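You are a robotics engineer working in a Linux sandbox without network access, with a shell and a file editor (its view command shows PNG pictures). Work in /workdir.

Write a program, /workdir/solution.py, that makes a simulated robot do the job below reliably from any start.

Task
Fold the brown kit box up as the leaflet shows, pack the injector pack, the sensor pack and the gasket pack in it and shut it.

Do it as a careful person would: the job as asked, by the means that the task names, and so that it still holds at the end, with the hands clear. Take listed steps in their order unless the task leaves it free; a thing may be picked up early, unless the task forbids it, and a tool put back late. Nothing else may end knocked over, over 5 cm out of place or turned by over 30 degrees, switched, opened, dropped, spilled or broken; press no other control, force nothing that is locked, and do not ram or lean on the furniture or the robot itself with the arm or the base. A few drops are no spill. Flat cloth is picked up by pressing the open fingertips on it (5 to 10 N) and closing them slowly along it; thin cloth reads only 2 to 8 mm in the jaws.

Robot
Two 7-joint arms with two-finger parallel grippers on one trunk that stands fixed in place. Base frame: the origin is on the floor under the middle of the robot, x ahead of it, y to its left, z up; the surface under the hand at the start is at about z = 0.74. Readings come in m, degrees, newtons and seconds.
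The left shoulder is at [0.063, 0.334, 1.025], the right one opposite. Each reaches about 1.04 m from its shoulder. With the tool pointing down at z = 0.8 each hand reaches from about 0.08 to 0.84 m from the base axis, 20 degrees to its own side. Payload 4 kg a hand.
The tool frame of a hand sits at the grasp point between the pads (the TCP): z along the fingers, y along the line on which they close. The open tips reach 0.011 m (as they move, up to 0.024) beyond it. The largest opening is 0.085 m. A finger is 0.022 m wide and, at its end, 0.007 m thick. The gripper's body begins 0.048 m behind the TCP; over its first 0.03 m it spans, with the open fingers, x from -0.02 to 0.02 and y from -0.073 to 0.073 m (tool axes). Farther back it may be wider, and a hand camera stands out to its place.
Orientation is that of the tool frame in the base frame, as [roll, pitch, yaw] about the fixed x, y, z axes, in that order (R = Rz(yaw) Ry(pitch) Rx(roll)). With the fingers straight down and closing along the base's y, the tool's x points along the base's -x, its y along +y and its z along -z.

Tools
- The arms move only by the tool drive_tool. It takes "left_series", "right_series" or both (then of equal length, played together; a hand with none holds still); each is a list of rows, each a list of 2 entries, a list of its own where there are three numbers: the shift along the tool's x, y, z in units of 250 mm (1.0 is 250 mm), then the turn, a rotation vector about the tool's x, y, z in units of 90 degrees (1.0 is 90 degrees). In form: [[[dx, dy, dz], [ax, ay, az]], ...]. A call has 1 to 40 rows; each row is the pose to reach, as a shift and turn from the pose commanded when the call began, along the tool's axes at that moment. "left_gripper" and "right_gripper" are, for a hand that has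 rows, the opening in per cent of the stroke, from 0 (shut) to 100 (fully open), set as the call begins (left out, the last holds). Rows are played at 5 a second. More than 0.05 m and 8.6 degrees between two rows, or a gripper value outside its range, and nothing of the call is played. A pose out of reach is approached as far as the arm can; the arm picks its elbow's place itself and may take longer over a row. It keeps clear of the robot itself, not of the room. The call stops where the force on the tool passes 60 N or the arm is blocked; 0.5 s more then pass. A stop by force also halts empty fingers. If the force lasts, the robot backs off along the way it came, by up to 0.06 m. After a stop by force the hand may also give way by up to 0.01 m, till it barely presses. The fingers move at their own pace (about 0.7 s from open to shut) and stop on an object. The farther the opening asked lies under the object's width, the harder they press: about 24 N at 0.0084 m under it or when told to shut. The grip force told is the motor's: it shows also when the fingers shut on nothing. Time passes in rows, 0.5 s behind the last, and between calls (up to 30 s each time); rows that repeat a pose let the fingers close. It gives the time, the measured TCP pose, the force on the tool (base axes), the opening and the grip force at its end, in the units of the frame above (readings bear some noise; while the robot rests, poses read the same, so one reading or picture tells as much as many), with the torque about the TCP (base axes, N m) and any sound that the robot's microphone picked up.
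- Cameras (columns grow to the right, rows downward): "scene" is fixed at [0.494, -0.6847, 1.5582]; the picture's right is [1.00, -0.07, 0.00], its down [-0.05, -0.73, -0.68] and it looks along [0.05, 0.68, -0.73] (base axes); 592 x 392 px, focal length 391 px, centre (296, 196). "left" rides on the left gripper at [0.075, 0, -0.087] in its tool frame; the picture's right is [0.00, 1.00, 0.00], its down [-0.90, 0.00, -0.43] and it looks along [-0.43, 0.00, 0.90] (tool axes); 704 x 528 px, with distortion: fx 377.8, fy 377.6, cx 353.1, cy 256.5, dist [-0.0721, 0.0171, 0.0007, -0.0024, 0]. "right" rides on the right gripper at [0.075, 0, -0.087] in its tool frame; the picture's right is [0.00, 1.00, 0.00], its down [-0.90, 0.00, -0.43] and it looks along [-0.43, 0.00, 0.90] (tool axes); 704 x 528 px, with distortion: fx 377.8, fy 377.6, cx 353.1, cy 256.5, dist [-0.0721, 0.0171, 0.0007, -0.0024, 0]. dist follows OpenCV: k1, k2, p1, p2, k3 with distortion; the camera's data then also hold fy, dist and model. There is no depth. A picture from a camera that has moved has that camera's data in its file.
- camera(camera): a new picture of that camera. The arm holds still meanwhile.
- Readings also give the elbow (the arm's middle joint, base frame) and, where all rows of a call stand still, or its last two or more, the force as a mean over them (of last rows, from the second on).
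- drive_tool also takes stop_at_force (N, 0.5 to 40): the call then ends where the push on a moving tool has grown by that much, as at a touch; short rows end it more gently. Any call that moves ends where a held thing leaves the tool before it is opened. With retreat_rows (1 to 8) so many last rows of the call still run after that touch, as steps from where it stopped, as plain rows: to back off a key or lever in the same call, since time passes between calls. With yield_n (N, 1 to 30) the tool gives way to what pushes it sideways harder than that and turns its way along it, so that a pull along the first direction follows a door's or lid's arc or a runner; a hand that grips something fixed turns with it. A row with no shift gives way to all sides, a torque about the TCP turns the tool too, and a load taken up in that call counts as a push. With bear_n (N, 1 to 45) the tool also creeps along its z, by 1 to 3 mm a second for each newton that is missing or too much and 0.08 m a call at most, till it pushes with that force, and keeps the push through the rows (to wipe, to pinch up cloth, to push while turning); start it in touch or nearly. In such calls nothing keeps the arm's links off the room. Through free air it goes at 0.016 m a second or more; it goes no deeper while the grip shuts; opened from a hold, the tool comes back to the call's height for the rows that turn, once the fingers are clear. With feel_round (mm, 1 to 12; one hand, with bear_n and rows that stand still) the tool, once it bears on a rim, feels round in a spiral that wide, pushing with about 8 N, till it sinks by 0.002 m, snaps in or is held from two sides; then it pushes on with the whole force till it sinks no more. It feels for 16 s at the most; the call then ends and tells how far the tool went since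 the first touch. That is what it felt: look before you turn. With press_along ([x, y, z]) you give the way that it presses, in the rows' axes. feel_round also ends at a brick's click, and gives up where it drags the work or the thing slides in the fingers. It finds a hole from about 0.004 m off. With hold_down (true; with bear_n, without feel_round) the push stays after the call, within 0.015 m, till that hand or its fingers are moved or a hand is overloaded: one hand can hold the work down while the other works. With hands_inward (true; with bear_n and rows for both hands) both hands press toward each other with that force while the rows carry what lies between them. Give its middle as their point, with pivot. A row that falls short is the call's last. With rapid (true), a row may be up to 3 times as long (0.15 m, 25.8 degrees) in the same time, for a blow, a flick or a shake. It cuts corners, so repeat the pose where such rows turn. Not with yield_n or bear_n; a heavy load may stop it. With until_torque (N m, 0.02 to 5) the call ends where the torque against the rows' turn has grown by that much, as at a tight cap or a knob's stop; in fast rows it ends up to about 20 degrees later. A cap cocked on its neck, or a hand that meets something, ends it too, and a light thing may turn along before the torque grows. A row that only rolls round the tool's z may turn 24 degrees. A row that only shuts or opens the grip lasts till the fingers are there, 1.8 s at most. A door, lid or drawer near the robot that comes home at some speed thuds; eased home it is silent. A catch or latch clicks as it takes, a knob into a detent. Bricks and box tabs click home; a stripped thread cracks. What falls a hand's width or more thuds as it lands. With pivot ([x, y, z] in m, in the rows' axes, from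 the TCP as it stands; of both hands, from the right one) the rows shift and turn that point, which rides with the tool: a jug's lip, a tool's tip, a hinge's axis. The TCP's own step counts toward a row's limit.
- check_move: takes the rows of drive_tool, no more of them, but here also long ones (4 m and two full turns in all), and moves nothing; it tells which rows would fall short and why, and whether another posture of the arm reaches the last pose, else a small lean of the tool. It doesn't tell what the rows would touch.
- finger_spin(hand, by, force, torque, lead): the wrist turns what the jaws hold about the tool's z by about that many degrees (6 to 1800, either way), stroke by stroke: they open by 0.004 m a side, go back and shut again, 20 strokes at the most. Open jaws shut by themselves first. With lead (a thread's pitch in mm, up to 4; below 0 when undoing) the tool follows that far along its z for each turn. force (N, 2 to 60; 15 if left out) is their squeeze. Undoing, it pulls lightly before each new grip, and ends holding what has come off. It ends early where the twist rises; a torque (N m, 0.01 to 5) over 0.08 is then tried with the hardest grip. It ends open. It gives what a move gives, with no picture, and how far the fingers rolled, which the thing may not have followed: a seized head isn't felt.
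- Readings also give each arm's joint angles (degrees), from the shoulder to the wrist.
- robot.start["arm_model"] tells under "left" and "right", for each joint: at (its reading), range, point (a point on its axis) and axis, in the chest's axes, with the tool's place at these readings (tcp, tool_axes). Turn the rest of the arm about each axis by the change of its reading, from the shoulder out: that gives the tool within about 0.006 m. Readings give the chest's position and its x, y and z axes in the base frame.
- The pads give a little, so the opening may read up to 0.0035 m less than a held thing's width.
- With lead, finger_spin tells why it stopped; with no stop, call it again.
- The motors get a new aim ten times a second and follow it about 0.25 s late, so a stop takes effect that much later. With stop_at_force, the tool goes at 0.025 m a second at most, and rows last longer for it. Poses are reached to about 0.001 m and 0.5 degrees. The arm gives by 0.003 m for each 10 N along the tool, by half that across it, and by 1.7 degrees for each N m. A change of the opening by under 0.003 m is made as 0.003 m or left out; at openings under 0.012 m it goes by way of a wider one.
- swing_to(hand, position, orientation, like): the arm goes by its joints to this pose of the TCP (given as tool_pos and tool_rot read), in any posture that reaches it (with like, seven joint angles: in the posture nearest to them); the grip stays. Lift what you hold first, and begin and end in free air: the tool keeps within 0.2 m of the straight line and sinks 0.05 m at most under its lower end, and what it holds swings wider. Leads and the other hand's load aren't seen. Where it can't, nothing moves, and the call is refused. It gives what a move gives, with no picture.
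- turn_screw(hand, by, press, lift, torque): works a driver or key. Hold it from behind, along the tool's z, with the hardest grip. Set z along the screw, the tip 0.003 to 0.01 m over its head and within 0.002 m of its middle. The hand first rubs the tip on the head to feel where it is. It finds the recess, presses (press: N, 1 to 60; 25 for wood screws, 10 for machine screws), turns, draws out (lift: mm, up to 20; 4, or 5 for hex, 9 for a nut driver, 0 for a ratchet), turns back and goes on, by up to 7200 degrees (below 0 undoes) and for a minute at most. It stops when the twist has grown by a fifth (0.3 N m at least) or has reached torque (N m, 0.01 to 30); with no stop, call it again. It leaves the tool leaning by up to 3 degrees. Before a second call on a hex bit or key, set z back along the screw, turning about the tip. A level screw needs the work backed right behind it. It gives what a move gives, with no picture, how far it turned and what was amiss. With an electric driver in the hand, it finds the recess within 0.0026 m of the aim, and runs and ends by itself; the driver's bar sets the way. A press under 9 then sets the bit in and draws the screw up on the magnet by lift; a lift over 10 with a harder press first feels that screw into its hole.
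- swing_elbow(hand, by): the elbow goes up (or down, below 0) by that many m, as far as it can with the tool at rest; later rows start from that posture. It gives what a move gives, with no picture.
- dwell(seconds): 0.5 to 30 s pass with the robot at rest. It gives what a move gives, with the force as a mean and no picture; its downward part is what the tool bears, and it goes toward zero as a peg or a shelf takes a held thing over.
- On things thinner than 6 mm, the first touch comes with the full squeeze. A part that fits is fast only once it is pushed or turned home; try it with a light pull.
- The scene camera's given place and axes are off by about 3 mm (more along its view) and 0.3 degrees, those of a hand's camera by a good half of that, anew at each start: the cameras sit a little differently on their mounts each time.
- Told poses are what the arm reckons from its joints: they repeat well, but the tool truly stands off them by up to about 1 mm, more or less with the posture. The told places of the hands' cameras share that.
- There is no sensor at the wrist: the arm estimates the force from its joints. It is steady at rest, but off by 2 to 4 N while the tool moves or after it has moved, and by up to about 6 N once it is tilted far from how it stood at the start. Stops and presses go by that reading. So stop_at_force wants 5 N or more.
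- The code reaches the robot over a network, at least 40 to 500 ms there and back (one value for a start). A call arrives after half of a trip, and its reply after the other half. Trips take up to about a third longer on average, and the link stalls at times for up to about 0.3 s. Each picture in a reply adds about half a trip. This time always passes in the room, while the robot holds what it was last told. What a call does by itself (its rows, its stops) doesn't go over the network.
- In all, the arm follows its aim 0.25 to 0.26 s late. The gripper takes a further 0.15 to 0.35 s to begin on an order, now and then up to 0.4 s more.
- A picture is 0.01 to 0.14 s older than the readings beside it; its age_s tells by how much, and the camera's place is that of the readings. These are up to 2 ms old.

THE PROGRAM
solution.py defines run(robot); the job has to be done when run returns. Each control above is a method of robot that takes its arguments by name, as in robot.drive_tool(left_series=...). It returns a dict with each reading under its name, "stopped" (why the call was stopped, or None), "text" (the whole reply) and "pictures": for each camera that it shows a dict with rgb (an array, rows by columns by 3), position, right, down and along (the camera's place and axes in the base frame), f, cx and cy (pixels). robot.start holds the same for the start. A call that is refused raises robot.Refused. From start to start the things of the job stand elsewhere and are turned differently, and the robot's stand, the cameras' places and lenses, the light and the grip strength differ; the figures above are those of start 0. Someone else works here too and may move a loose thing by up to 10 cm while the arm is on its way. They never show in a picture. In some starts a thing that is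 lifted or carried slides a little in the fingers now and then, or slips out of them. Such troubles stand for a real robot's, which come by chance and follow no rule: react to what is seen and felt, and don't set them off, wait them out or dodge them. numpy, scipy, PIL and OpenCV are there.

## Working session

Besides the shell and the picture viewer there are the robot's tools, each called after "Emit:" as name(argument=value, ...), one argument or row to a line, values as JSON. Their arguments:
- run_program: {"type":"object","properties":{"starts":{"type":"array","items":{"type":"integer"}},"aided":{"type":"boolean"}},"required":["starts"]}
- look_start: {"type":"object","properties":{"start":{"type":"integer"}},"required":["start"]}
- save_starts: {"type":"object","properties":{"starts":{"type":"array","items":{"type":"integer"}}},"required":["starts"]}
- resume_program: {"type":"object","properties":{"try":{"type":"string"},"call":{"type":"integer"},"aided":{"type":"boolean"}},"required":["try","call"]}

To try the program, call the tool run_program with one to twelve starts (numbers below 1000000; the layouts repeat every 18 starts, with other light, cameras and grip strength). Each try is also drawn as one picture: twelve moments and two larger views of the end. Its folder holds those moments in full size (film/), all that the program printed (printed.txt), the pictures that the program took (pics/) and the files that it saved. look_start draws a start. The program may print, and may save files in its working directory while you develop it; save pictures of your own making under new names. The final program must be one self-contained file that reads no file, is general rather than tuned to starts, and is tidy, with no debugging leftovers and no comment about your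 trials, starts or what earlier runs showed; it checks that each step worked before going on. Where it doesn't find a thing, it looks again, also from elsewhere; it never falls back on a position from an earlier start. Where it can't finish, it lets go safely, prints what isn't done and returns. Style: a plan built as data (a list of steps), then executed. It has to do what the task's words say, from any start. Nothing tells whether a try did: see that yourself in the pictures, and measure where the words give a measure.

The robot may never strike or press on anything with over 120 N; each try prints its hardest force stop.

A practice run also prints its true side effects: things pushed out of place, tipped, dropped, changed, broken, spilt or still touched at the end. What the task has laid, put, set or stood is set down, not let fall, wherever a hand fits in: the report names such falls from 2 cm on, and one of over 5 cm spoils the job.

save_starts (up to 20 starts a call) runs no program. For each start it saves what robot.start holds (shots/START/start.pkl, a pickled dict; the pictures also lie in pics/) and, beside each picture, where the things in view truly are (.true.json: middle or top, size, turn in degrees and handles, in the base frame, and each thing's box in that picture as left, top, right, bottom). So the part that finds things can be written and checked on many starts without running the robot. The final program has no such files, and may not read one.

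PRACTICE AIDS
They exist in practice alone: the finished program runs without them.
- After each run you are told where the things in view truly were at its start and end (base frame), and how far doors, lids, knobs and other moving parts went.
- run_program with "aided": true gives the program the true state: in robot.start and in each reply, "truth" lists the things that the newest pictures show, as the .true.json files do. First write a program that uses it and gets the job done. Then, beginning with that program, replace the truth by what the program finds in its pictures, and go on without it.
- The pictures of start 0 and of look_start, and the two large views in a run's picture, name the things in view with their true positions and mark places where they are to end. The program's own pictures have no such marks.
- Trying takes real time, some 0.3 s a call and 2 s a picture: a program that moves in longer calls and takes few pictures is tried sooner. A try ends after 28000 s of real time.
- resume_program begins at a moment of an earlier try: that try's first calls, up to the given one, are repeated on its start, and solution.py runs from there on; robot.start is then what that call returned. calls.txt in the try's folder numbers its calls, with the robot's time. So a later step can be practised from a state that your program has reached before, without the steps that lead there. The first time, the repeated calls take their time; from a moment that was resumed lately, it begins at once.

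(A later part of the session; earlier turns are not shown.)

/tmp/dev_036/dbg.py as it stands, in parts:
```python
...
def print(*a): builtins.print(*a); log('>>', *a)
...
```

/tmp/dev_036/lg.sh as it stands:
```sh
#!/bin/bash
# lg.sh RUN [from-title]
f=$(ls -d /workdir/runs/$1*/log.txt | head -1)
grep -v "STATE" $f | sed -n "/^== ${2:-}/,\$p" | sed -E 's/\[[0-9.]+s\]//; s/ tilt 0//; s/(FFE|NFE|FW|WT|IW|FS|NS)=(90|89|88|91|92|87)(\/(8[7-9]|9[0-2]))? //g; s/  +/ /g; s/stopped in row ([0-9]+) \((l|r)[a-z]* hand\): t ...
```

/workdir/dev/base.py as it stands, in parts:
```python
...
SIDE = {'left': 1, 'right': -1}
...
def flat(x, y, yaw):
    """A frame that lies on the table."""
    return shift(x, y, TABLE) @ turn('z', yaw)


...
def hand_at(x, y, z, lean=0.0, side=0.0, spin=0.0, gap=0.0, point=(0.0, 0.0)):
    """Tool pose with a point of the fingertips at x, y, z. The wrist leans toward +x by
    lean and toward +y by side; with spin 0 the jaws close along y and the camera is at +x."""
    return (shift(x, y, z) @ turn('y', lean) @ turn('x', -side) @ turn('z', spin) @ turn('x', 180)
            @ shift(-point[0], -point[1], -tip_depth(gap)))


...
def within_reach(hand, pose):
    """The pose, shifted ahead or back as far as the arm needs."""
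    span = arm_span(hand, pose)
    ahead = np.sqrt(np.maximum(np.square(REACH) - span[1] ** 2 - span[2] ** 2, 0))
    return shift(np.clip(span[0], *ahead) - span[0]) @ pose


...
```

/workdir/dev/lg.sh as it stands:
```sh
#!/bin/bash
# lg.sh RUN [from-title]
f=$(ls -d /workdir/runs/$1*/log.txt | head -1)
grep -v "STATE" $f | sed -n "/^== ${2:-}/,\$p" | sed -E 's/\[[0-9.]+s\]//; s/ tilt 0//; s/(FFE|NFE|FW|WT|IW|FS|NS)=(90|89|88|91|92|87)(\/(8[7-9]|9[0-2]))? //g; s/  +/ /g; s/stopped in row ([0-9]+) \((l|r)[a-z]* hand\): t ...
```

```bash
cd /workdir; sed -n 290,315p dev/steps.py; cat dev/fake.py; cat dev/ev.py; cat dev/iksim.py
```

```text
        arms.wait(3)
        self.mark('folded')
        arms.move({h: [grip(h, a) for a in np.linspace(angle, 90, 10)] for h in HANDS})
        arms.move({h: [grip(h, 90)] * 3 + [grip(h, 90, 90)] for h in HANDS}, dict.fromkeys(HANDS, 22))
        self.state.update({left: 87.0, right: 87.0})

    def roll_front(self):
        """Raises the front wall with one finger, rolls the inner wall over the ears with the other and presses its tabs home."""
        arms, front = self.arms, min(self.state['front wall'] - 3, 78)

        def astride(height, gap, off=0.0, lean=0.0, wall=90):
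            """The hand over the front wall, with the outer fingertip at this height of the wall's outer face."""
            return (self.box @ shift(0, 86.5, CARD / 2) @ turn('x', wall - 90)
                    @ hand_at(0, CARD / 2 + off, height - CARD / 2, side=lean, gap=gap, point=(0, -gap / 2)))

        spot = (10, -45, 0, -18, -90)
        pin = [self.pin(spot, -7)]
        self.go({'right': self.pin(spot, 12), 'left': astride(80, 46, 7, 15, front)},
                {'right': [self.pin(spot, 2), self.pin(spot, -4)] + pin, 'left': [astride(44, 46, 7, 15, front)]}, {'left': 46, 'right': 0})
        self.mark('set')
        arms.move({'left': [astride(44, 46, np.interp(a, (front, front + 12), (7, -1)), 15, a) for a in np.linspace(front, 90, 8)]
                   + [astride(37, 46, 0, 12), astride(31, 46, 0, 8)]})
        self.mark('down')
        arms.move({'left': [astride(z, 32, 0, 6) for z in (31, 30, 26, 22)], 'right': pin}, {'left': 32})
        arms.move({'left': [astride(z, 24, 0, 2) for z in (22, 21, 17, 14)], 'right': pin}, {'left': 24})
        self.mark('24')
"""Dry run with the IK model."""
__name__='x'
exec(open('/workdir/dev/ev.py').read())
EDGES=json.load(open('/workdir/dev/edges.json'))
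class V:
    axes=np.eye(3)
    def bare(s,x,y,r): return all(np.linalg.norm(f[:2,3]-(x,y))>r+40 for f in W['packs'].values())
Arms.view=lambda s,h:V()
W={}
def find_edge(v): return W['edge']
def find_box(v,e,st,scanned=(),refined=()): return dict(st,fit=1,z=0)
def find_pack(v,e,p): return W['packs'][[n for n in PACKS if PACKS[n] is p][0]]
def _search(s): s.state.update(W['box']); return True
Job.search=_search; np.linalg.lstsq=lambda *a,**k:(np.zeros(8),[0])
_bear=Job.bear
def bear(s,name,way,pose,room):
    _bear(s,name,way,pose,room); W['packs'][name]=flat(pose[0,3],pose[1,3],0); W['log'].append(f'{name[:3]}>{pose[:2,3]}')
Job.bear=bear
_co=Job.carry_out
def co(s,step):
    r=s.arms.robot; r.trace={h:[] for h in HANDS}; r.poses={h:[] for h in HANDS}; _co(s,step); s.state.update(AFTER.get(step.title,{}))
    for h in HANDS:
        T=np.array(r.trace[h])
        if len(T):
            D=[np.linalg.norm(arm_span(h,p)) for p in r.poses[h]]
            if T[:,5].min()<0 or T[:,7].max()>1.5 or T[:,8].max()>35 or abs(T[:,6]).max()>172 or max(D)>728 or min(D)<252:
                print(f'    {step.title} {h}: j6>{T[:,5].min():.0f} j7 {abs(T[:,6]).max():.0f} err {T[:,7].max():.0f} dq {T[:,8].max():.0f} at',T[T[:,8].argmax(),:7],f'd[{min(D):.0f},{max(D):.0f}]')
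Job.carry_out=co
for n in map(int,sys.argv[1:] or range(18)):
    T={}
    for f in glob.glob(f'/workdir/shots/{n}/pics/*.true.json'):
        d=json.load(open(f)); T.update({t['name']:t for t in (d if isinstance(d,list) else d['things'])})
    c=T['brown kit box']; W.update(log=[],edge=round(EDGES[str(n)]/50)*50+3,box=dict(x=c['centre'][0]*1000,y=c['centre'][1]*1000,yaw=c['yaw']%360-180),packs={k:flat(T[k]['centre'][0]*1000,T[k]['centre'][1]*1000,T[k]['yaw']) for k in PACKS})
    st=pickle.load(open(f'/workdir/shots/{n}/start.pkl','rb'))
    r=R({h:st[h+'_joint angles'] for h in HANDS}); print('---',n,'edge',W['edge'],end=' '); run(r); print(f'   t={r.t:.0f} calls={r.calls}',*W['log'])
exec(open('/workdir/dev/iksim.py').read())
import warnings; warnings.simplefilter('ignore')
inspect.stack=lambda c=0,_f=sys._getframe: [type('F',(),{'function':f.f_code.co_name}) for f in iter((lambda box=[_f(1)]: (box.append(box[-1].f_back if box[-1] else None), box[-2])[1]),None)]
Arms.view=lambda s,h:None
AFTER={'fold the far side up':{'far side':90,'far front ear':-22,'far back ear':-22},'crease the far wing':{'far wing':96},
 'fold the near side up':{'near side':91,'near front ear':-35,'near back ear':-35},'crease the near wing':{'near wing':97},
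 'turn two ears in':{'near front ear':88,'far back ear':88},'turn the other ears in':{'far front ear':88,'near back ear':88},
 'crease the tuck flap':{'flap':60},'fold the front wall up':{'front wall':50,'wall top':56,'inner wall':23},
 'roll the inner wall in':{'front wall':90,'wall top':90,'inner wall':90},'start the back wall':{'back wall':13},'fold the back wall up':{'back wall':33}}
_C={}
def viewposes(x,y): return {h:within_reach(h,flat(x,y,0)@hand_at(20,125*SIDE[h],280)) for h in HANDS}
def trial(title,edge,sw=0,station=None,yaw=0,act=None,**how):
    st=[s for s in PLAN if s.title==title][0]; k=PLAN.index(st)
    station=station or next(s.station for s in PLAN[k::-1] if s.station)
    x,y=edge+station[0],np.interp(edge,(300,450),station[1:]); V=viewposes(x,y)
    key=(x,y,sw)
    if key not in _C: _C[key]={h:solve(h,V[h],sw) for h in HANDS}
    r=R(_C[key]); j=Job(r); j.edge=edge; j.state.update(x=x,y=y,yaw=yaw)
    for s in PLAN[:k]: j.state.update(AFTER.get(s.title,{}))
    (act or st.action)(j,**{**st.how,**how}); j.take_views(V)
    return r
def summary(r,hands=HANDS):
    out=''
    for h in hands:
        T=np.array(r.trace[h]); bad=T[:,5].min()<12 or abs(T[:,6]).max()>165 or T[:,3].max()>142 or T[:,7].max()>1 or T[:,8].max()>25
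        out+=f' {h[0]}{"*" if bad else " "}j6>{T[:,5].min():4.0f} j7[{T[:,6].min():4.0f},{T[:,6].max():4.0f}] j4<{T[:,3].max():3.0f} j2<{abs(T[:,1]).max():3.0f} dq{T[:,8].max():3.0f} sw{swivel(h,r.q[h]):4.0f}|'
    return out
if __name__=='__main__':
  for s in PLAN:
    if (s.title in AFTER or 'shut' in s.title) and (len(sys.argv)<2 or any(a in s.title for a in sys.argv[1:])):
        print(s.title)
        for edge in (300,350,400,450): print('  ',edge,summary(trial(s.title,edge)))
def smin(h,q):
    p1,R1,P,A=ARM[h].fk(q); return np.linalg.svd(np.vstack([np.cross(A,p1-P).T/400,A.T]),compute_uv=False)[-1]
def robust(title,edge,station=None,hands=HANDS,cases=((0,0,0,0),(6,-5,15,2),(-6,-5,-15,-2),(6,5,-15,2),(-6,5,15,-2)),**how):
    st=[s for s in PLAN if s.title==title][0]; station=station or next(s.station for s in PLAN[PLAN.index(st)::-1] if s.station)
    rs=[trial(title,edge,sw,(station[0]+dx,station[1]+dy,station[2]+dy),yaw,**how) for sw,dx,dy,yaw in cases]; out=''
    for h in hands:
        T=np.vstack([r.trace[h] for r in rs]); sm=min(smin(h,q[:7]) for q in T if q[3]>60 or q is T[0] or 0) if (T[:,3]>60).any() else 0; flips=sum(r.q[h][5]<0 or abs(r.q[h][4])>90 for r in rs)
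        D=[np.linalg.norm(arm_span(h,p)) for r in rs for p in r.poses[h]]
        out+=f' {h[0]} d[{min(D):.0f},{max(D):.0f}] s{sm*100:3.0f} j6>{T[:,5].min():3.0f} j7 {abs(T[:,6]).max():3.0f} dq{T[:,8].max():3.0f}'+(f' FLIP{flips}' if flips else '')+(f' ERR{T[:,7].max():.0f}' if T[:,7].max()>1.5 else '')+'|'
    return out
"""Fake robot with a model of the arm's differential IK."""
import sys,inspect,pickle,json,glob,re
exec(''.join(open(f'/workdir/dev/{n}.py').read() for n in ('base','vision','steps','plan')))
exec(open('/workdir/dev/kin.py').read())
np.set_printoptions(precision=0,suppress=True,linewidth=200)
START=pickle.load(open('/workdir/shots/0/start.pkl','rb')); ARM={h:Arm(START,h) for h in HANDS}
PAR=dict(w=np.ones(7),lam=1e-3,scale=1000,sub=2)
def fkpose(h,q):
    p,R,_,_=ARM[h].fk(q); m=np.eye(4); m[:3,:3]=R; m[:3,3]=p; return m
def dik(h,q,pose):
    a=ARM[h]; q=np.array(q,float); Wi=1/np.asarray(PAR['w'],float)
    for k in range(40):
        p1,R1,P,A=a.fk(q); s=PAR['scale']
        e=np.r_[(pose[:3,3]-p1)/s,Rot.from_matrix(pose[:3,:3]@R1.T).as_rotvec()]
        if np.abs(e[:3]).max()*s<0.3 and abs(e[3:]).max()<2e-3: break
        J=np.vstack([np.cross(A,p1-P).T/s,A.T]); w=Wi.copy()
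        for _ in range(3):
            dq=(w[:,None]*J.T)@np.linalg.solve((J*w)@J.T+PAR['lam']**2*np.eye(6),e)
            hit=((q<=a.rng[:,0]+.01)&(dq<0))|((q>=a.rng[:,1]-.01)&(dq>0))
            if not hit.any(): break
            w[hit]=0
        dq*=min(1,0.15/np.abs(dq).max())
        q=np.clip(q+np.degrees(dq),a.rng[:,0],a.rng[:,1])
    return q,np.linalg.norm(e[:3])*s+np.linalg.norm(e[3:])*300
def swivel(h,q):
    p,R,P,A=ARM[h].fk(q); S=SHOULDER*[1,SIDE[h],1]; Wr=p-R[:,2]*WRIST; d=(Wr-S)/np.linalg.norm(Wr-S)
    up=np.array([0,0,1.])-d*d[2]; up/=np.linalg.norm(up); out=np.cross(up,d)*SIDE[h]; e=P[3]-S
    return np.degrees(np.arctan2(e@out,e@up))
def with_swivel(h,q,target):
    pose=fkpose(h,q); q=np.array(q,float)
    for _ in range(200):
        s0=swivel(h,q)
        if abs(s0-target)<.5: break
        p1,R1,P,A=ARM[h].fk(q); J=np.vstack([np.cross(A,p1-P).T/1000,A.T]); n=np.linalg.svd(J)[2][-1]
        d=swivel(h,q+n)-s0; q,_=dik(h,q+n*np.clip((target-s0)/d,-4,4),pose)
    return q
def solve(h,pose,sw=0,q=(0,30,0,85,0,70,0)):
    q=np.array(q,float)
    for p in fill(fkpose(h,q),[pose],25): q,e=dik(h,q,p)
    return with_swivel(h,q,sw)
def nearest(h,m):
    q=solve(h,m,-24); best=None
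    for sw in range(-24,25,4):
        q=with_swivel(h,q,sw); d=np.linalg.norm(q-POSTURE)
        if best is None or d<best[0]: best=(d,q)
    return best[1]
class R:
    class Refused(Exception): pass
    def __init__(s,q,gaps=None):
        s.q={h:np.array(q[h],float) for h in HANDS}; s.P={h:fkpose(h,s.q[h]) for h in HANDS}; s.g={h:85. for h in HANDS}
        s.t=0; s.calls=0; s.trace={h:[] for h in HANDS}; s.ends=[]; s.poses={h:[] for h in HANDS}; s.start=s.reply()
    def reply(s):
        r=dict(stopped=None,text='',time=s.t); s.calls+=1; s.t+=.4
        names=[f.function for f in inspect.stack(0)[:9]]
        for h in HANDS:
            r[h+'_tool_pos']=s.P[h][:3,3]/1000; r[h+'_tool_rot']=Rotation.from_matrix(s.P[h][:3,:3]).as_euler('xyz',degrees=True)
            g=s.g[h]
            if g==0: g=3 if 'turn_ears' in names else 9 if ('take_front' in names or 'roll_front' in names) else 0
            elif 'pick' in names or 'pack' in names or 'set_aside' in names: g=g+5
            r[h+'_finger_gap']=g/1000; r[h+'_joint angles']=list(s.q[h]); r[h+'_elbow']=ARM[h].fk(s.q[h])[2][3]/1000
        s.ends.append({h:s.q[h].copy() for h in HANDS})
        return r
    def drive_tool(s,**k):
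        n=0
        for h in HANDS:
            if h+'_gripper' in k: s.g[h]=k[h+'_gripper']*.85; assert 0<=k[h+'_gripper']<=100
            rows=k.get(h+'_series')
            if rows:
                assert len(rows)<=40; last=p0=s.P[h]; n=len(rows)
                for d,a in rows:
                    m=shift(*np.multiply(d,250)); m[:3,:3]=Rotation.from_rotvec(np.multiply(a,np.pi/2)).as_matrix(); p=p0@m
                    dd,aa=apart(last,p); assert dd<=50 and aa<=8.6,(dd,aa); q0=s.q[h]
                    for i in range(PAR['sub']): s.q[h],e=dik(h,s.q[h],between(last,p,(i+1)/PAR['sub']))
                    s.trace[h].append((*s.q[h],e,abs(s.q[h]-q0).max(),s.calls)); last=p; s.poses[h].append(p)
                s.P[h]=last
        s.t+=n*.2+.5
        return s.reply()
    def swing_to(s,hand,position,orientation,like):
        m=shift(*np.multiply(position,1000)); m[:3,:3]=Rotation.from_euler('xyz',orientation,degrees=True).as_matrix(); s.P[hand]=m; s.q[hand]=nearest(hand,m); s.t+=3; return s.reply()
    def swing_elbow(s,hand,by):
        s.q[hand]=with_swivel(hand,s.q[hand],0); s.t+=2; return s.reply()
    def dwell(s,seconds): s.t+=seconds; return s.reply()
def joints(run):
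    J={}
    for l in open(glob.glob(f'/workdir/runs/{run}*/joints.txt')[0]):
        if l[0]!='=':
            v=list(map(int,re.findall(r'-?\d+',l))); J[v[0]]={'left':np.array(v[1:8],float),'right':np.array(v[8:15],float),'kind':l.split()[1]}
    return J
```

```bash
cd /workdir; ls runs | tail -30; dev/lg.sh 038_start25 | head -120
```

```text
019_start10
020_start10
021_start10
022_start10
023_start10
024_start10
025_start10
026_start10
027_start10
028_start10
029_start10
030_start10
031_start10
032_start10
033_start10
034_start12
034_start2
034_start4
034_start7
035_start7
036_start12
036_start15
036_start4
036_start5
037_start0
038_start20
038_start22
038_start25
038_start30
039_start25
== find the things #0 t=0 edge=None
 fit #7 t=20 0.96 at (199,140,-24.7) err (0.9,0.9,0.3) 
 fit #7 t=20 0.96 at (199,140,-24.7) err (0.9,0.9,0.3) 
 fit #7 t=20 0.96 at (199,140,-24.8) err (1.0,0.9,0.2) 
== look at the blank #7 t=20 edge=454.0
 fit #11 t=26 0.91 at (199,141,-24.9) err (0.6,1.7,0.1) 
== true the cameras #11 t=26 edge=454.0
 fit #14 t=28 0.91 at (200,139,-24.7) err (1.5,0.2,0.3) 
 fit #14 t=28 0.91 at (199,142,-24.9) err (1.3,2.5,0.1) 
 fit #17 t=32 0.92 at (198,140,-24.7) err (-0.2,1.0,0.3) 
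 fit #17 t=32 0.93 at (202,138,-24.9) err (4.4,-1.3,0.1) 
 [652.6 138.4 1.2 0.3 1.3 3.4 0.7 -3.4] [0.9] #17 t=32 box [ 0.2 -1.8] -0.1 l[ 0 -1 0]g85.1 r[ 1 0 -2]g85.1
 fit #21 t=38 0.95 at (198,138,-24.8) err (0.2,-0.6,0.2) 
== fold the far side up #21 t=38 edge=454.0
 packs inj [674.4 397.1] e[ 1.4 -0.9 -2.3]
 packs inj [672.7 397.5] e[-0.3 -0.5 0.3]
 held #29 t=50 box [-0.4 0.5] -0.2 l[0 1 0]g39.1 r[ 1 1 -1]g85.1
 down #31 t=54 box [-0.4 0.5] -0.2 l[0 0 0]g39.1 r[ 1 1 -1]g85.1
 fit #36 t=61 0.94 at (198,138,-24.7) err (0.2,-0.6,0.3) 
 fit #41 t=73 0.93 at (157,122,-9.9) err (1.1,-0.5,0.1) 
 fit #46 t=82 0.92 at (148,120,-4.0) err (1.1,-1.0,-0.0) 
 fit #51 t=91 0.91 at (56,120,-2.0) err (1.5,-1.0,-0.0) 
 fit #56 t=99 0.91 at (51,121,-0.9) err (0.4,-1.2,0.1) 
 set #58 t=108 FS=31 box [-3.4 2.1] 1.9 tilt 1 l[9 3 2]g0.0 r[ 0 -2 18]g86.7
 folded #63 t=119 FBE=-44 FFE=-44 FS=151 box [-4.4 2.1] 1.9 l[ 4 0 14]g0.0 r[-2 -1 17]g86.7
 ! #64 held-left r10
 fit #68 t=126 0.91 at (48,121,0.6) err (0.8,-0.8,-0.4) FFE=-18/-18 FBE=-17/-18 
== crease the far wing #68 t=126 edge=454.0
 set #70 t=136 FBE=-18 FWG=34 box [ 2.2 -0.2] -1.6 tilt 2 l[-2 2 18]g86.7 r[ 9 -4 -1]g0.0
 folded #72 t=143 FBE=-18 FWG=162 box [ 2.2 -0.2] -1.6 l[-3 2 18]g86.7 r[ 4 -2 2]g0.0
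 ! #73 held-left l10
 ! #75 stopped in row 10 (right hand): the arm was blocked (hand on the other arm); the commanded pose is now the measured one
>> crease the far wing: stopped in row 10 (right hand): the arm was blocked (hand on the other arm); the commanded pose is now the measured one
 ! #81 stopped in row 5 (right hand): the arm was blocked (hand on the other arm); the commanded pose is now the measured one
>> crease the far wing: stopped in row 5 (right hand): the arm was blocked (hand on the other arm); the commanded pose is now the measured one
 fit #89 t=164 0.91 at (49,120,-1.0) err (0.8,-1.5,0.0) FFE=-18/-18 FBE=-18/-18 FWG=94/93 NWG=-4 F=-4 
 set #90 t=176 FBE=-18 FWG=93 box [ 0.2 -0.5] -0.0 l[-8 8 33]g0.0 r[ 1 -2 -2]g0.0
 folded #92 t=183 FBE=-18 FWG=164 box [ 0.2 -0.5] -0.0 l[-8 7 33]g0.0 r[ 4 -1 2]g0.0
 fit #96 t=189 0.92 at (50,120,-0.9) err (1.0,-1.2,0.1) FFE=-17/-18 FBE=-18/-18 FWG=98/97 NWG=-4 F=-4 
== fold the near side up #96 t=189 edge=454.0
 fit #101 t=200 0.91 at (122,84,-2.9) err (0.5,-0.6,0.1) FFE=-18/-18 FBE=-18/-18 FWG=97/97 NWG=-4 F=-4 
 fit #106 t=210 0.92 at (119,93,-2.4) err (0.8,-0.7,-0.4) FFE=-17/-18 FBE=-18/-18 FWG=97/97 NWG=-4 F=-4 
 fit #111 t=220 0.93 at (120,91,-2.2) err (1.0,-1.3,-0.2) FFE=-17/-18 FBE=-18/-18 FWG=97/97 NWG=-4 F=-4 
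 fit #116 t=228 0.92 at (120,91,-2.2) err (1.0,-1.2,-0.2) FFE=-17/-18 FBE=-18/-18 FWG=97/97 NWG=-4 F=-4 
 fit #121 t=238 0.92 at (120,91,-2.0) err (1.0,-1.2,-0.0) FFE=-18/-18 FBE=-17/-18 FWG=98/97 NWG=-4 F=-4 
 set #122 t=244 FBE=-18 FFE=-18 box [1. 0.2] 0.0 l[-11 6 40]g0.0 r[1 1 0]g0.0
 folded #127 t=256 FBE=-18 FFE=-18 NBE=-42 NFE=-42 NS=150 box [ 4. -0.7] 0.0 l[-6 3 39]g0.0 r[-2 6 11]g0.0
 fit #131 t=263 0.94 at (123,90,-1.6) err (1.0,-1.5,0.4) FFE=-17/-18 FBE=-18/-18 NFE=-18/-18 NBE=-20/-18 FWG=97/97 NWG=-4 F=-4 
== crease the near wing #131 t=263 edge=454.0
 set #132 t=270 FBE=-18 FWG=97 NBE=-18 NFE=-18 box [-1. 1.5] 0.6 l[ 1 0 -2]g0.0 r[-1 -2 7]g0.0
 folded #134 t=278 FBE=-18 FWG=97 NBE=-18 NFE=-18 box [-1. 1.5] 0.6 l[-4 2 11]g0.0 r[ 0 -2 7]g0.0
 fit #138 t=285 0.95 at (123,90,-1.5) err (1.0,-1.5,-0.5) FFE=-17/-18 FBE=-18/-18 NFE=-18/-18 NBE=-20/-18 FWG=97/97 NWG=-4 F=-4 
>> crease the near wing: not yet right: near wing
 set #139 t=292 FBE=-18 FWG=97 NBE=-18 NFE=-18 box [-1. 1.5] 0.5 l[ 1 0 -1]g0.0 r[-1 -3 7]g0.0
 folded #141 t=300 FBE=-18 FWG=97 NBE=-18 NFE=-18 box [-1. 1.5] 0.5 l[-6 6 16]g0.0 r[ 0 -3 7]g0.0
 fit #145 t=307 0.94 at (123,90,-1.5) err (1.0,-1.5,-0.5) FFE=-17/-18 FBE=-18/-18 NFE=-18/-18 NBE=-20/-18 FWG=97/97 F=-4 
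>> crease the near wing: not yet right: near wing
 set #146 t=312 FBE=-18 FWG=97 NBE=-18 NFE=-18 box [-0. 1.5] 0.5 l[ 1 1 -2]g0.0 r[ 0 -3 6]g0.0
 folded #148 t=321 FBE=-18 FWG=97 NBE=-18 NFE=-18 box [-0. 1.5] 0.5 l[-5 5 18]g0.0 r[ 0 -3 5]g0.0
 fit #152 t=328 0.94 at (123,91,-1.5) err (0.3,-0.8,-0.5) FFE=-18/-18 FBE=-18/-18 NFE=-18/-18 NBE=-19/-18 FWG=97/97 NWG=-4 F=-4 
>> crease the near wing: not yet right: near wing
 set #153 t=334 FBE=-18 FWG=97 NBE=-18 NFE=-18 box [-0.3 0.8] 0.5 l[ 0 1 -1]g0.0 r[-1 -3 8]g0.0
 folded #155 t=343 FBE=-18 FWG=97 NBE=-18 NFE=-18 box [-0.3 0.8] 0.5 l[-7 4 16]g0.0 r[ 0 -2 7]g0.0
 fit #159 t=349 0.93 at (123,91,-1.4) err (0.3,-1.1,-0.4) FFE=-18/-18 FBE=-18/-18 NFE=-18/-18 NBE=-19/-18 FWG=97/97 NWG=-4 F=-4 
>> crease the near wing: not yet right: near wing
>> Stopped (crease the near wing). Not done: crease the near wing; turn two ears in; turn the other ears in; crease the tuck flap; fold the front wall up; roll the inner wall in; take the front as locked; start
```

```bash
cd /workdir; ls runs/039_start25 runs/039_start25/pics | head -60; cat runs/039_start25/log.txt | cut -c1-220; tail -40 solution.py
```

```text
runs/039_start25:
calls.txt
film
film.png
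joints.txt
log.txt
pics
printed.txt
shots.pkl
solution.py

runs/039_start25/pics:
162_left.json
162_left.png
165_left.json
165_left.png
167_left.json
167_left.png
169_left.json
169_left.png
171_left.json
171_left.png
173_left.json
173_left.png
175_left.json
175_left.png
== crease the near wing #129 t=263 edge=454.0
   STATE {'mount': {'left': [1.2, 0.3, 1.3], 'right': [3.4, 0.7, -3.4]}, 'state': {'x': 577.0, 'y': 90.5, 'yaw': -1.6, 'far side': 87.4, 'near side': 88.3, 'far front ear': -16.9, 'far back ear': -17.8, 'near front ear':
  set    #130 t=268 FBE=-18 FS=87 FWG=97 NBE=-18 NFE=-18 NS=88 box [-1.   1.5] -0.4 tilt 0 l[ 0  0 -1]g0.0 r[-1 -2 12]g0.0
  row0 [-163.7 -218.9    2. ] [-163. -220.    2.] #131 t=269 FBE=-18 FS=87 FWG=97 NBE=-18 NFE=-18 NS=88 box [-1.   1.5] -0.4 tilt 0 l[ 0 -1 -1]g0.0 r[-1 -3 12]g0.0
         #132 t=269 FBE=-18 FS=87 FWG=97 NBE=-18 NFE=-18 NS=88 box [-1.   1.5] -0.4 tilt 0 l[ 0 -1 -1]g0.0 r[-1 -3 12]g0.0
  row1 [-155.7 -218.7    1.3] [-155. -220.    2.] #133 t=270 FBE=-18 FS=87 FWG=97 NBE=-18 NFE=-18 NS=88 box [-1.   1.5] -0.4 tilt 0 l[0 0 0]g0.0 r[-1 -2 12]g0.0
         #134 t=270 FBE=-18 FS=87 FWG=97 NBE=-18 NFE=-18 NS=88 box [-1.   1.5] -0.4 tilt 0 l[0 0 0]g0.0 r[-1 -2 12]g0.0
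  row2 [-154.2 -218.4    1.3] [-152.5 -220.     2. ] #135 t=271 FBE=-18 FS=87 FWG=97 NBE=-18 NFE=-18 NS=88 box [-1.   1.5] -0.4 tilt 0 l[-2  1  0]g0.0 r[-1 -2 12]g0.0
         #136 t=271 FBE=-18 FS=87 FWG=97 NBE=-18 NFE=-18 NS=88 box [-1.   1.5] -0.4 tilt 0 l[-2  1  0]g0.0 r[-1 -2 12]g0.0
  row3 [-153.9 -218.2    7.4] [-152.1 -220.     9.2] #137 t=272 FBE=-18 FS=87 FWG=97 NBE=-18 NFE=-18 NS=88 NWG=6 box [-0.   1.5] -0.4 tilt 0 l[-1  0 -4]g0.0 r[ 0 -2 12]g0.0
         #138 t=272 FBE=-18 FS=87 FWG=97 NBE=-18 NFE=-18 NS=88 NWG=6 box [-0.   1.5] -0.4 tilt 0 l[-1  0 -4]g0.0 r[ 0 -2 12]g0.0
  row4 [-152.7 -217.4   14. ] [-150.7 -220.    16.2] #139 t=273 FBE=-18 FS=87 FWG=97 NBE=-18 NFE=-18 NS=88 NWG=11 box [3.  1.6] -0.4 tilt 0 l[-2  0 -5]g0.0 r[ 2 -2 10]g0.0
         #140 t=273 FBE=-18 FS=87 FWG=97 NBE=-18 NFE=-18 NS=88 NWG=11 box [3.  1.6] -0.4 tilt 0 l[-2  0 -5]g0.0 r[ 2 -2 10]g0.0
  row5 [-150.7 -217.6   20.1] [-148.1 -220.    22.8] #141 t=274 FBE=-18 FS=87 FWG=97 NBE=-18 NFE=-18 NS=88 NWG=17 box [4.  1.6] -0.4 tilt 0 l[-4  0 -6]g0.0 r[ 2 -2 11]g0.0
         #142 t=274 FBE=-18 FS=87 FWG=97 NBE=-18 NFE=-18 NS=88 NWG=17 box [4.  1.6] -0.4 tilt 0 l[-4  0 -6]g0.0 r[ 2 -2 11]g0.0
  row6 [-148.2 -217.3   26.4] [-145.  -220.    29.1] #143 t=275 FBE=-18 FS=87 FWG=97 NBE=-18 NFE=-18 NS=88 NWG=26 box [6.  1.7] -0.4 tilt 0 l[-3  0 -4]g0.0 r[ 3 -2 10]g0.0
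         #144 t=275 FBE=-18 FS=87 FWG=97 NBE=-18 NFE=-18 NS=88 NWG=26 box [6.  1.7] -0.4 tilt 0 l[-3  0 -4]g0.0 r[ 3 -2 10]g0.0
    for n in r:
        f = s.packs[n]; t = _S['T'].get(n)
        e = np.r_[f[:2, 3] - np.array(t["centre"][:2]) * 1000, (heading(f) - t["yaw"] + 90) % 180 - 90] if t else np.zeros(3)
        if abs(e).max() > 3 or len(names) == 1: out.append(f'{n[:3]} {f[:2, 3]} e{e}')
    if out: log('  packs ', ' | '.join(out))
_wrap('note_packs', _packs)
_carry_out = Job.carry_out
def _co(s, step):
    builtins.print('==', step.title, file=_JL); log(f'== {step.title} #{_S["calls"]} t={s.arms.now["time"]:.0f} edge={s.edge}'); _S['job'] = s
    pickle.dump(dict(state=s.state, locked=s.locked, edge=s.edge, packs=s.packs), open(f'at_{_S["calls"]}_{PLAN.index(step)}.pkl', 'wb')) if 0 else None
    log('   STATE', repr(dict(mount={h: [round(float(v), 1) for v in m] for h, m in s.arms.mount.items()}, state={k: round(float(v), 1) for k, v in s.state.items()}, locked=sorted(s.locked), edge=s.edge and float(s.edge), packs={k: [round(float(v), 1) for v in (*f[:2, 3], heading(f))] for k, f in s.packs.items()})))
    _carry_out(s, step)
Job.carry_out = _co
_run = run
RESUME = None
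def run(robot):
    global PLAN
    if RESUME:
        first, saved, call = RESUME
        _S['calls'] = call
        init = Job.__init__
        def again(s, r):
            init(s, r); s.arms.mount = {h: np.array(m) for h, m in saved.get('mount', s.arms.mount).items()}; s.state = saved['state']; s.locked = set(saved['locked']); s.edge = saved['edge']; s.packs = {k: flat(*v) for k, v in saved['packs'].items()}
        Job.__init__ = again
        PLAN = PLAN[[s.title for s in PLAN].index(first):]
    if LAST: PLAN = PLAN[:[s.title for s in PLAN].index(LAST) + 1]
    try: _run(_Robot(robot))
    except Exception:
        log(traceback.format_exc()); raise
LAST = None
LAST = 'crease the near wing'
RESUME = ('crease the near wing', {'mount': {'left': [1.2, 0.3, 1.3], 'right': [3.4, 0.7, -3.4]}, 'state': {'x': 577.0, 'y': 90.5, 'yaw': -1.6, 'far side': 87.4, 'near side': 88.3, 'far front ear': -16.9, 'far back ear': -17.8, 'near front ear': -18.4, 'near back ear': -19.7, 'front wall': 0.0, 'wall top': 0.0, 'inner wall': 0.0, 'back wall': 0.0, 'lid': 0.0, 'far wing': 97.5, 'near wing': -3.5, 'flap': -3.7, 'fit': 0.9}, 'locked': ['inner wall', 'wall top'], 'edge': 454.0, 'packs': {'sensor pack': [687.9, 512.9, -54.5], 'gasket pack': [677.8, -449.3, 100.7], 'injector pack': [590.3, 457.8, -1.5]}}, 129)
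_mv = Arms.move
def mv(s, ways, gaps=None, **k):
    if list(ways) == ['left'] and len(ways['left']) > 15:
        for i, p in enumerate(ways['left'][:7]):
            _mv(s, {'left': [p]}); _S['job'].mark(f'row{i} {(np.linalg.inv(_S["job"].box) @ s.pose("left"))[:3, 3]} {(np.linalg.inv(_S["job"].box) @ p)[:3, 3]}'); s.view('left'); _S['job'].mark('')
        raise SystemExit
    _mv(s, ways, gaps, **k)
Arms.move = mv
```

```bash
cd /workdir; dev/lg.sh 038_start22 "fold the near side" | head -70;  dev/lg.sh 036_start5 "crease the near wing" | head -10; grep -n "near wing" /tmp/dev_036/plan.py -A2
```

```text
== fold the near side up #85 t=176 edge=302.0
 fit #90 t=186 0.92 at (118,121,1.3) err (0.2,0.8,0.3) FFE=-23/-23 FBE=-24/-24 NFE=-4/0 FWG=100/100 
 set #91 t=192 FBE=-24 FFE=-23 box [-0.2 -0.8] -0.3 l[-3 2 23]g0.0 r[-1 -1 -1]g0.0
 folded #96 t=205 FBE=-24 FFE=-23 NBE=-58 NFE=-59 NS=155 box [ 1.8 -0.8] 0.7 l[ 0 2 22]g0.0 r[-2 3 8]g0.0
 fit #100 t=211 0.94 at (118,121,2.2) err (-0.3,0.2,0.2) FFE=-24/-23 FBE=-24/-24 NFE=-30/-30 NBE=-32/-30 FWG=100/100 
== crease the near wing #100 t=211 edge=302.0
 set #101 t=218 FBE=-24 FWG=100 NBE=-30 NFE=-30 box [ 0.3 -0.2] -0.2 l[ 0 -1 1]g0.0 r[-3 -5 18]g0.0
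 folded #103 t=227 FBE=-24 FWG=100 NBE=-30 NFE=-30 NWG=161 box [ 5.3 -0.4] -0.2 l[ 0 -1 4]g0.0 r[ 0 -3 17]g0.0
 fit #107 t=234 0.94 at (124,122,1.5) err (0.2,0.5,0.5) FFE=-23/-23 FBE=-24/-24 NFE=-31/-30 NBE=-32/-30 FWG=99/100 NWG=93 
== turn two ears in #107 t=234 edge=304.0
 shut #110 t=243 FBE=-23 FWG=99 NBE=-30 NFE=-30 box [-0.2 0.5] 1.5 l[ 0 -1 1]g3.2 r[-1 0 2]g3.2
 folded #112 t=253 FBE=154 FFE=-23 FWG=99 NBE=-30 NFE=149 box [ 1.7 -3.5] -0.5 l[8 5 0]g3.9 r[-8 -7 4]g3.2
 fit #118 t=264 0.93 at (124,120,3.2) err (-0.3,0.3,0.2) FFE=-24/-23 FBE=91/89 NFE=87/86 NBE=-32/-30 FWG=100/99 NWG=92 
== turn the other ears in #118 t=264 edge=302.0
 fit #123 t=274 0.92 at (118,119,0.8) err (0.5,0.2,-0.2) FFE=-23/-23 FBE=91/89 NFE=88/86 NBE=-32/-30 FWG=100/99 NWG=92 
 shut #126 t=283 FFE=-22 NBE=-31 NFE=86 NWG=92 box [-0.5 -1.2] 0.2 l[1 1 1]g2.8 r[0 0 2]g2.8
 folded #128 t=292 FBE=89 FFE=152 NBE=150 NFE=86 NWG=92 box [ 0.5 -0.2] 1.2 l[-3 9 3]g3.2 r[ 3 -9 3]g3.2
 fit #133 t=300 0.92 at (116,119,0.8) err (-0.1,0.9,-0.2) FBE=90/89 NFE=89/86 NBE=90/87 FWG=100/99 NWG=92 
== crease the tuck flap #133 t=300 edge=304.0
 fit #138 t=311 0.91 at (60,41,-0.9) err (0.2,1.1,0.1) FBE=91/88 NFE=88/86 NBE=89/86 FWG=100/99 NWG=93 
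 fit #143 t=321 0.91 at (55,41,-0.4) err (0.0,0.8,-0.4) FBE=91/88 NFE=88/86 NBE=89/86 FWG=100/99 NWG=93 
 set #144 t=327 FBE=88 FWG=99 NBE=86 NFE=86 NWG=92 box [ 0. -0.8] 0.4 l[-4 4 14]g0.0 r[0 2 1]g0.0
 folded #146 t=335 FBE=88 FWG=99 F=103 NBE=86 NFE=86 NWG=92 box [3. 0.3] 0.4 l[-1 5 14]g0.0 r[ 0 -4 -1]g0.0
 fit #150 t=343 0.91 at (58,42,-0.5) err (1.0,0.6,0.5) FBE=91/88 NFE=88/86 NBE=89/86 FWG=100/99 NWG=93 F=62 
== fold the front wall up #150 t=343 edge=302.0
 fit #155 t=353 0.90 at (55,116,-0.1) err (0.4,0.0,-0.1) FBE=92/88 NFE=87/86 NBE=91/86 FWG=100/99 NWG=94 F=63 
 set #156 t=360 FBE=88 NBE=86 NFE=86 box [-0.4 -0. ] 0.1 l[0 0 1]g0.0 r[-3 -6 20]g0.0
 folded #158 t=370 FBE=88 IW=45 NBE=86 WT=98 box [0.6 1. ] 0.1 l[-1 -4 7]g0.0 r[-2 -4 19]g0.0
 fit #162 t=376 0.93 at (55,116,-0.1) err (-0.6,0.0,-0.1) FBE=92/88 NBE=91/86 FW=50/51 WT=56/56 IW=23/23 FWG=99/99 NWG=94 F=63 
== roll the inner wall in #162 t=376 edge=302.0
 set #163 t=384 FBE=88 FW=51 IW=25 NBE=86 WT=64 box [ 0.6 -0. ] 0.1 l[1 2 3]g46.5 r[-3 -6 14]g0.0
 down #164 t=386 FBE=88 IW=30 NBE=86 WT=82 box [ 0.6 -0. ] 0.1 l[-2 3 6]g46.7 r[-3 -6 14]g0.0
 ! #165 held-left l4
 24 #167 t=391 FBE=88 IW=60 NBE=86 WT=98 box [ 0.6 -0. ] 0.1 l[0 2 8]g23.9 r[-3 -5 15]g0.0
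 ! #168 held-left l1
 shut #170 t=396 FBE=88 IW=104 NBE=86 WT=70 box [ 0.6 -0. ] 0.1 l[ 0 14 13]g14.7 r[-3 -6 16]g0.0
 rock #171 t=398 FBE=88 IW=109 NBE=86 WT=70 box [0.6 1. ] 0.1 l[ 1 -2 6]g12.0 r[-3 -5 15]g0.0
 rock #172 t=400 FBE=88 IW=105 NBE=86 WT=75 box [0.6 1. ] 1.1 l[0 7 5]g9.9 r[-3 -4 15]g0.0
 open #175 t=406 FBE=88 IW=102 NBE=86 WT=78 box [0.6 1. ] 1.1 l[-1 2 0]g23.9 r[2 1 0]g0.0
 ! #176 heard: click, click
 fit #179 t=416 0.92 at (55,118,0.8) err (-0.6,0.8,-0.2) FFE=116/90 FBE=91/88 NFE=105/90 NBE=89/86 FWG=99/99 NWG=94 F=62 
== take the front as locked #179 t=416 edge=302.0
== start the back wall #179 t=416 edge=302.0
 folded #181 t=426 BW=51 FBE=88 L=4 NBE=87 NWG=92 box [ 1.6 -0.9] 0.2 l[-1 3 27]g0.0 r[-4 -3 -1]g0.0
 fit #185 t=432 0.93 at (57,118,1.3) err (0.1,1.1,0.3) FBE=90/88 NBE=89/86 BW=12 FWG=99/99 NWG=92/92 F=59/57 
== fold the back wall up #185 t=432 edge=302.0
 fit #194 t=448 0.94 at (130,70,0.2) err (0.5,0.9,0.2) FBE=90/88 NBE=90/86 BW=12/13 FWG=100/99 NWG=93/92 F=60 
 up #199 t=465 BW=87 FBE=89 FWG=99 L=6 NBE=89 NWG=92 box [-0.5 1.1] -0.2 l[-1 2 1]g9.7 r[ 0 -3 0]g0.0
 firm #199 t=465 BW=87 FBE=89 FWG=99 L=6 NBE=89 NWG=92 box [-0.5 1.1] -0.2 l[-1 2 1]g9.7 r[ 0 -3 0]g0.0
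 fit #207 t=479 0.94 at (130,71,-0.0) err (0.5,1.4,-0.0) FBE=90/89 NBE=88 BW=33/34 FWG=99/99 NWG=91/92 F=59/56 
== pack the injector pack #207 t=479 edge=302.0
 packs inj [663.3 347.9] e[-0.7 0.9 -0.3]
 held #212 t=488 FBE=89 FWG=99 F=56 NWG=92 box [-0.5 -1.4] 0.0 l[ 0 -2 2]g39.1 r[1 0 0]g85.1
 down #214 t=497 BW=34 FBE=89 NBE=86 box [-0.5 -1.4] 0.0 l[0 1 2]g39.1 r[ 1 -1 -2]g85.1
 fit #218 t=503 0.94 at (130,71,-0.0) err (0.5,1.4,-0.0) FBE=90/89 NBE=88/86 BW=33/34 FWG=99/99 NWG=91/92 F=59/56 
== pack the sensor pack #218 t=503 edge=302.0
 packs sen [511. 440.1] e[-1. 0.1 -0.2]
 held #223 t=512 FWG=99 F=56 NWG=92 box [-0.5 -1.4] 0.0 l[-2 -2 1]g47.1 r[-1 -1 -2]g85.1
 down #225 t=520 BW=34 FBE=89 NBE=86 NWG=92 box [-0.5 -1.4] 0.0 l[ 0 0 -1]g47.1 r[ 0 -1 -1]g85.1
 fit #229 t=526 0.93 at (130,71,-0.0) err (0.5,1.4,-0.0) FBE=91/89 NBE=88/86 BW=33/34 FWG=100/99 NWG=91/92 F=59/56 
== pack the gasket pack #229 t=526 edge=302.0
 packs gas [ 506.2 -422.8] e[ 0.2 1.2 -0.3]
 held #234 t=536 BW=34 FBE=89 FWG=99 F=56 NWG=92 box [-0.5 -1.4] 0.0 l[ 1 -1 1]g85.1 r[1 0 1]g51.3
 down #236 t=546 BW=34 FBE=89 FWG=99 NBE=86 box [-0.5 -1.4] 0.0 l[1 0 1]g85.1 r[ 1 -1 2]g51.3
 fit #240 t=550 0.93 at (130,71,0.1) err (0.2,1.4,0.1) FBE=90/89 NBE=88/86 BW=33/34 FWG=100/99 NWG=91/92 F=59/56 
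== shut the lid #240 t=550 edge=302.0
 up #243 t=566 BW=88 FBE=90 FWG=99 L=3 NBE=90 NWG=92 box [-0.2 -0.4] -0.1 l[-2 1 2]g60.5 r[ 0 -3 -1]g0.0
 lid #245 t=569 BW=90 FBE=90 FWG=99 F=56 L=69 NBE=90 box [-0.2 1.6] -0.1 l[-2 3 2]g60.5 r[ 0 -4 11]g0.0
 flap #246 t=574 BW=90 FBE=90 FWG=99 F=56 L=72 NBE=90 NWG=92 box [-0.2 1.6] -0.1 l[-1 -1 -1]g40.0 r[ 2 -2 9]g0.0
 back #247 t=575 BW=89 FBE=90 FWG=99 F=57 L=66 NBE=90 box [-0.2 1.6] -0.1 l[-1 -1 0]g40.0 r[ 1 -1 -1]g0.0
== crease the near wing #78 t=156 edge=354.0
 set #79 t=163 FBE=-24 FFE=-22 FWG=94 NBE=-26 box [-0.6 -0.2] 0.4 l[-2 3 14]g0.0 r[-1 0 1]g0.0
 folded #81 t=171 FBE=-24 FFE=-22 FWG=94 NBE=-26 NWG=166 box [ 0.4 -1.2] 1.4 l[ 3 -1 11]g0.0 r[-1 -1 3]g0.0
 fit #85 t=178 0.94 at (124,120,1.5) err (0.6,-0.6,0.5) FFE=-23/-22 FBE=-23/-24 NFE=-26/-26 NBE=-28/-26 FWG=95/94 NWG=93 
== turn two ears in #85 t=178 edge=354.0
 shut #88 t=187 FBE=-23 FWG=94 NBE=-26 NFE=-26 box [-0.6 0.6] -0.5 l[-2 1 0]g2.8 r[0 0 1]g2.8
 folded #90 t=196 FBE=152 FFE=-22 FWG=94 NBE=-26 NFE=150 box [ 0.4 -0.4] -1.5 l[ 2 8 -2]g3.2 r[-4 -8 4]g3.2
 fit #95 t=203 0.93 at (124,120,1.4) err (0.4,-1.0,0.4) FFE=-23/-22 FBE=90/87 NFE=87/86 NBE=-28/-26 FWG=95/94 NWG=94 
== turn the other ears in #95 t=203 edge=352.0
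 shut #98 t=213 FFE=-23 NBE=-27 NFE=86 NWG=95 box [-0.4 0. ] -0.4 l[ 0 2 -1]g2.8 r[-1 -1 1]g2.8
25:    Step('crease the near wing', Job.fold, NEAR_STATION, {'near wing': (87, 108)},
26:         dict(panel='near wing', hand='right', hinge=(-96.5, -225), outward=180, length=45.8, angle=170, most=176,
27-              pin=(10, -175, 10, 30), lean=(22, 8), depth=(17, 8))),
28-    Step('turn two ears in', Job.turn_ears, NEAR_STATION, {'near front ear': (76, 100), 'far back ear': (76, 104)},
```

```bash
cd /workdir; cat dev/vt.py | head -20; cat > /tmp/drift.py <<'E'
import sys,pickle,glob
exec(''.join(open(f'/workdir/dev/{n}.py').read() for n in ('base','vision','steps','plan')))
np.set_printoptions(precision=1,suppress=True)
def load(run):
    f=open(glob.glob(f'/workdir/runs/{run}*/shots.pkl')[0],'rb'); out=[]
    while True:
        try: out.append(pickle.load(f))
        except EOFError: return out
for run in sys.argv[1:]:
    print(run)
    for s in load(run):
        h=s['hand']; st=s['state']
        want=within_reach(h,flat(st['x'],st['y'],0)@hand_at(20,125*SIDE[h],280))
        cam=(want@[75,0,-87,1])[:3]; d=np.array(s['position'])*1000-cam
        if abs(d).max()<20: print(s['call'],h[0],d,end='\n' if h=='right' else '   ')
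E
python3 /tmp/drift.py 038_start25 038_start20; head -20 runs/038_start25/calls.txt
```

```text
import pickle,time,sys,glob
exec(open('/workdir/dev/base.py').read()); exec(open('/workdir/dev/vision.py').read())
np.set_printoptions(precision=1,suppress=True,linewidth=200)
def nm(t): return t['name'].replace('brown kit box','').strip().replace('left','far').replace('right','near').replace('lid wing','wing').replace('lid flap','flap')
def short(k): return {'far wing': 'FWG', 'near wing': 'NWG'}.get(k) or ''.join(w[0] for w in k.split()).upper()
def load(run):
    f=open(glob.glob(f'/workdir/runs/{run}*/shots.pkl')[0],'rb'); S=[]
    try:
        while True:
            s=pickle.load(f); S+=s if isinstance(s,list) else [s]
    except EOFError: pass
    for s in S: s['rgb']=cv2.imdecode(s['rgb'],1)[:,:,::-1].copy()
    return S
def tstate(ts,st=None):
    st=dict(st or {h:0.0 for h in HINGES})
    for t in ts:
        n=nm(t)
        if n=='': st.update(x=t['centre'][0]*1000,y=t['centre'][1]*1000,yaw=t['yaw']%360-180)
        elif 'now' in t: st[n]=t['now']
    return st
038_start25
9 l [ 0.2 -0.9  1.2]   10 r [ 0.2  0.5 -1.1]
19 l [-0.   0.2  0.7]   20 r [-0.7  0.2 -0.8]
34 l [-0.2  0.7 -0.3]   35 r [ 0.1 -0.7  0.2]
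40 l [0.7 0.1 1.5]   41 r [ 0.8 -1.  -0.2]
45 l [0.  0.8 2.3]   46 r [ 0.6 -0.9 -1. ]
50 l [ 0.3 -0.1  1.9]   51 r [ 0.  -0.  -0.4]
55 l [0.6 0.  1.5]   56 r [ 0.1  0.4 -0. ]
67 l [ 0.2 -0.5  0.4]   68 r [ 0.7 -1.2 -0.2]
89 r [3.5 0.2 3.9]
96 r [ 3.2 -0.4  4. ]
101 r [ 3.1 -0.4  3.2]
106 r [ 3.1 -0.7  3.1]
111 r [ 2.9 -0.9  3.3]
116 r [ 3.1 -0.5  3.2]
121 r [ 2.8 -0.9  3. ]
131 r [ 3.  -1.   3.2]
138 r [ 2.9 -0.9  2.5]
145 r [ 2.8 -0.5  2.7]
152 r [ 3.3 -1.1  2.5]
159 r [ 3.5 -0.2  2.1]
038_start20
9 l [ 0.2 -0.2  0.1]   10 r [-0.9  0.5 -0. ]
14 l [ 15.6 -13.5   1. ]   15 r [-18.4 -10.4  -0. ]
20 l [-0.  -0.1  0.9]   21 r [ 0.2  1.1 -0.4]
49 l [-0.3 -0.4  1.7]   50 r [-0.1  0.3 -0.3]
63 l [0.3 0.2 1.1]   64 r [-0.2  0.2 -0.7]
68 l [0.1 0.3 1.3]   69 r [-0.3  0.2 -0.3]
74 l [-0.3 -0.3  1.3]   75 r [-0.9 -0.  -0.3]
85 l [-0.4 -0.   0.1]   86 r [ 0.   0.4 -0.1]
106 l [ -1.6 -19.1   2.6]   107 r [0.5 6.7 8.3]
113 l [ -1.7 -18.9   2.5]   114 r [-0.3  6.8  8.1]
119 r [0.4 5.6 8.4]
124 r [1.1 5.3 8.6]
129 r [0.2 5.  8.3]
134 r [0.2 5.9 8.8]
139 r [0.6 5.3 8.4]
144 r [0.6 5.5 8.3]
149 r [0.7 5.3 8.1]
154 r [0.  5.  9.1]
159 r [0.5 5.3 7.5]
164 r [-0.2  5.9  7.9]
172 r [0.6 6.1 7.5]
177 r [1.2 5.1 7.9]
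182 r [1.1 5.1 8. ]
187 r [0.5 5.6 8.2]
192 r [0.5 4.9 8.1]
197 r [0.2 5.8 8.9]
202 r [0.3 5.4 9. ]
207 r [0.6 5.9 8.1]
212 r [0.5 5.7 8.3]
217 r [0.3 5.3 8.3]
222 r [0.3 5.3 8.1]
230 r [0.1 5.1 8. ]
235 r [0.6 5.6 8.2]
240 r [0.3 5.8 8.2]
250 r [0.5 6.2 8.1]
257 r [0.5 5.7 7.6]
264 r [0.4 6.  8.4]
269 r [0.4 5.8 7.7]
276 r [1.1 5.9 7. ]
283 r [0.7 5.8 7.4]
1 1.3 s drive_tool
2 2.2 s drive_tool
3 10.1 s swing_to
4 18.5 s swing_to
5 19.6 s drive_tool
6 19.7 s camera
7 19.8 s camera
8 23.5 s drive_tool
9 23.6 s camera
10 23.7 s camera
11 26.1 s swing_to
12 27.9 s drive_tool
13 27.9 s camera
14 28.1 s camera
15 31.5 s drive_tool
16 31.6 s camera
17 31.7 s camera
18 35.8 s drive_tool
19 35.8 s camera
20 35.9 s camera
```

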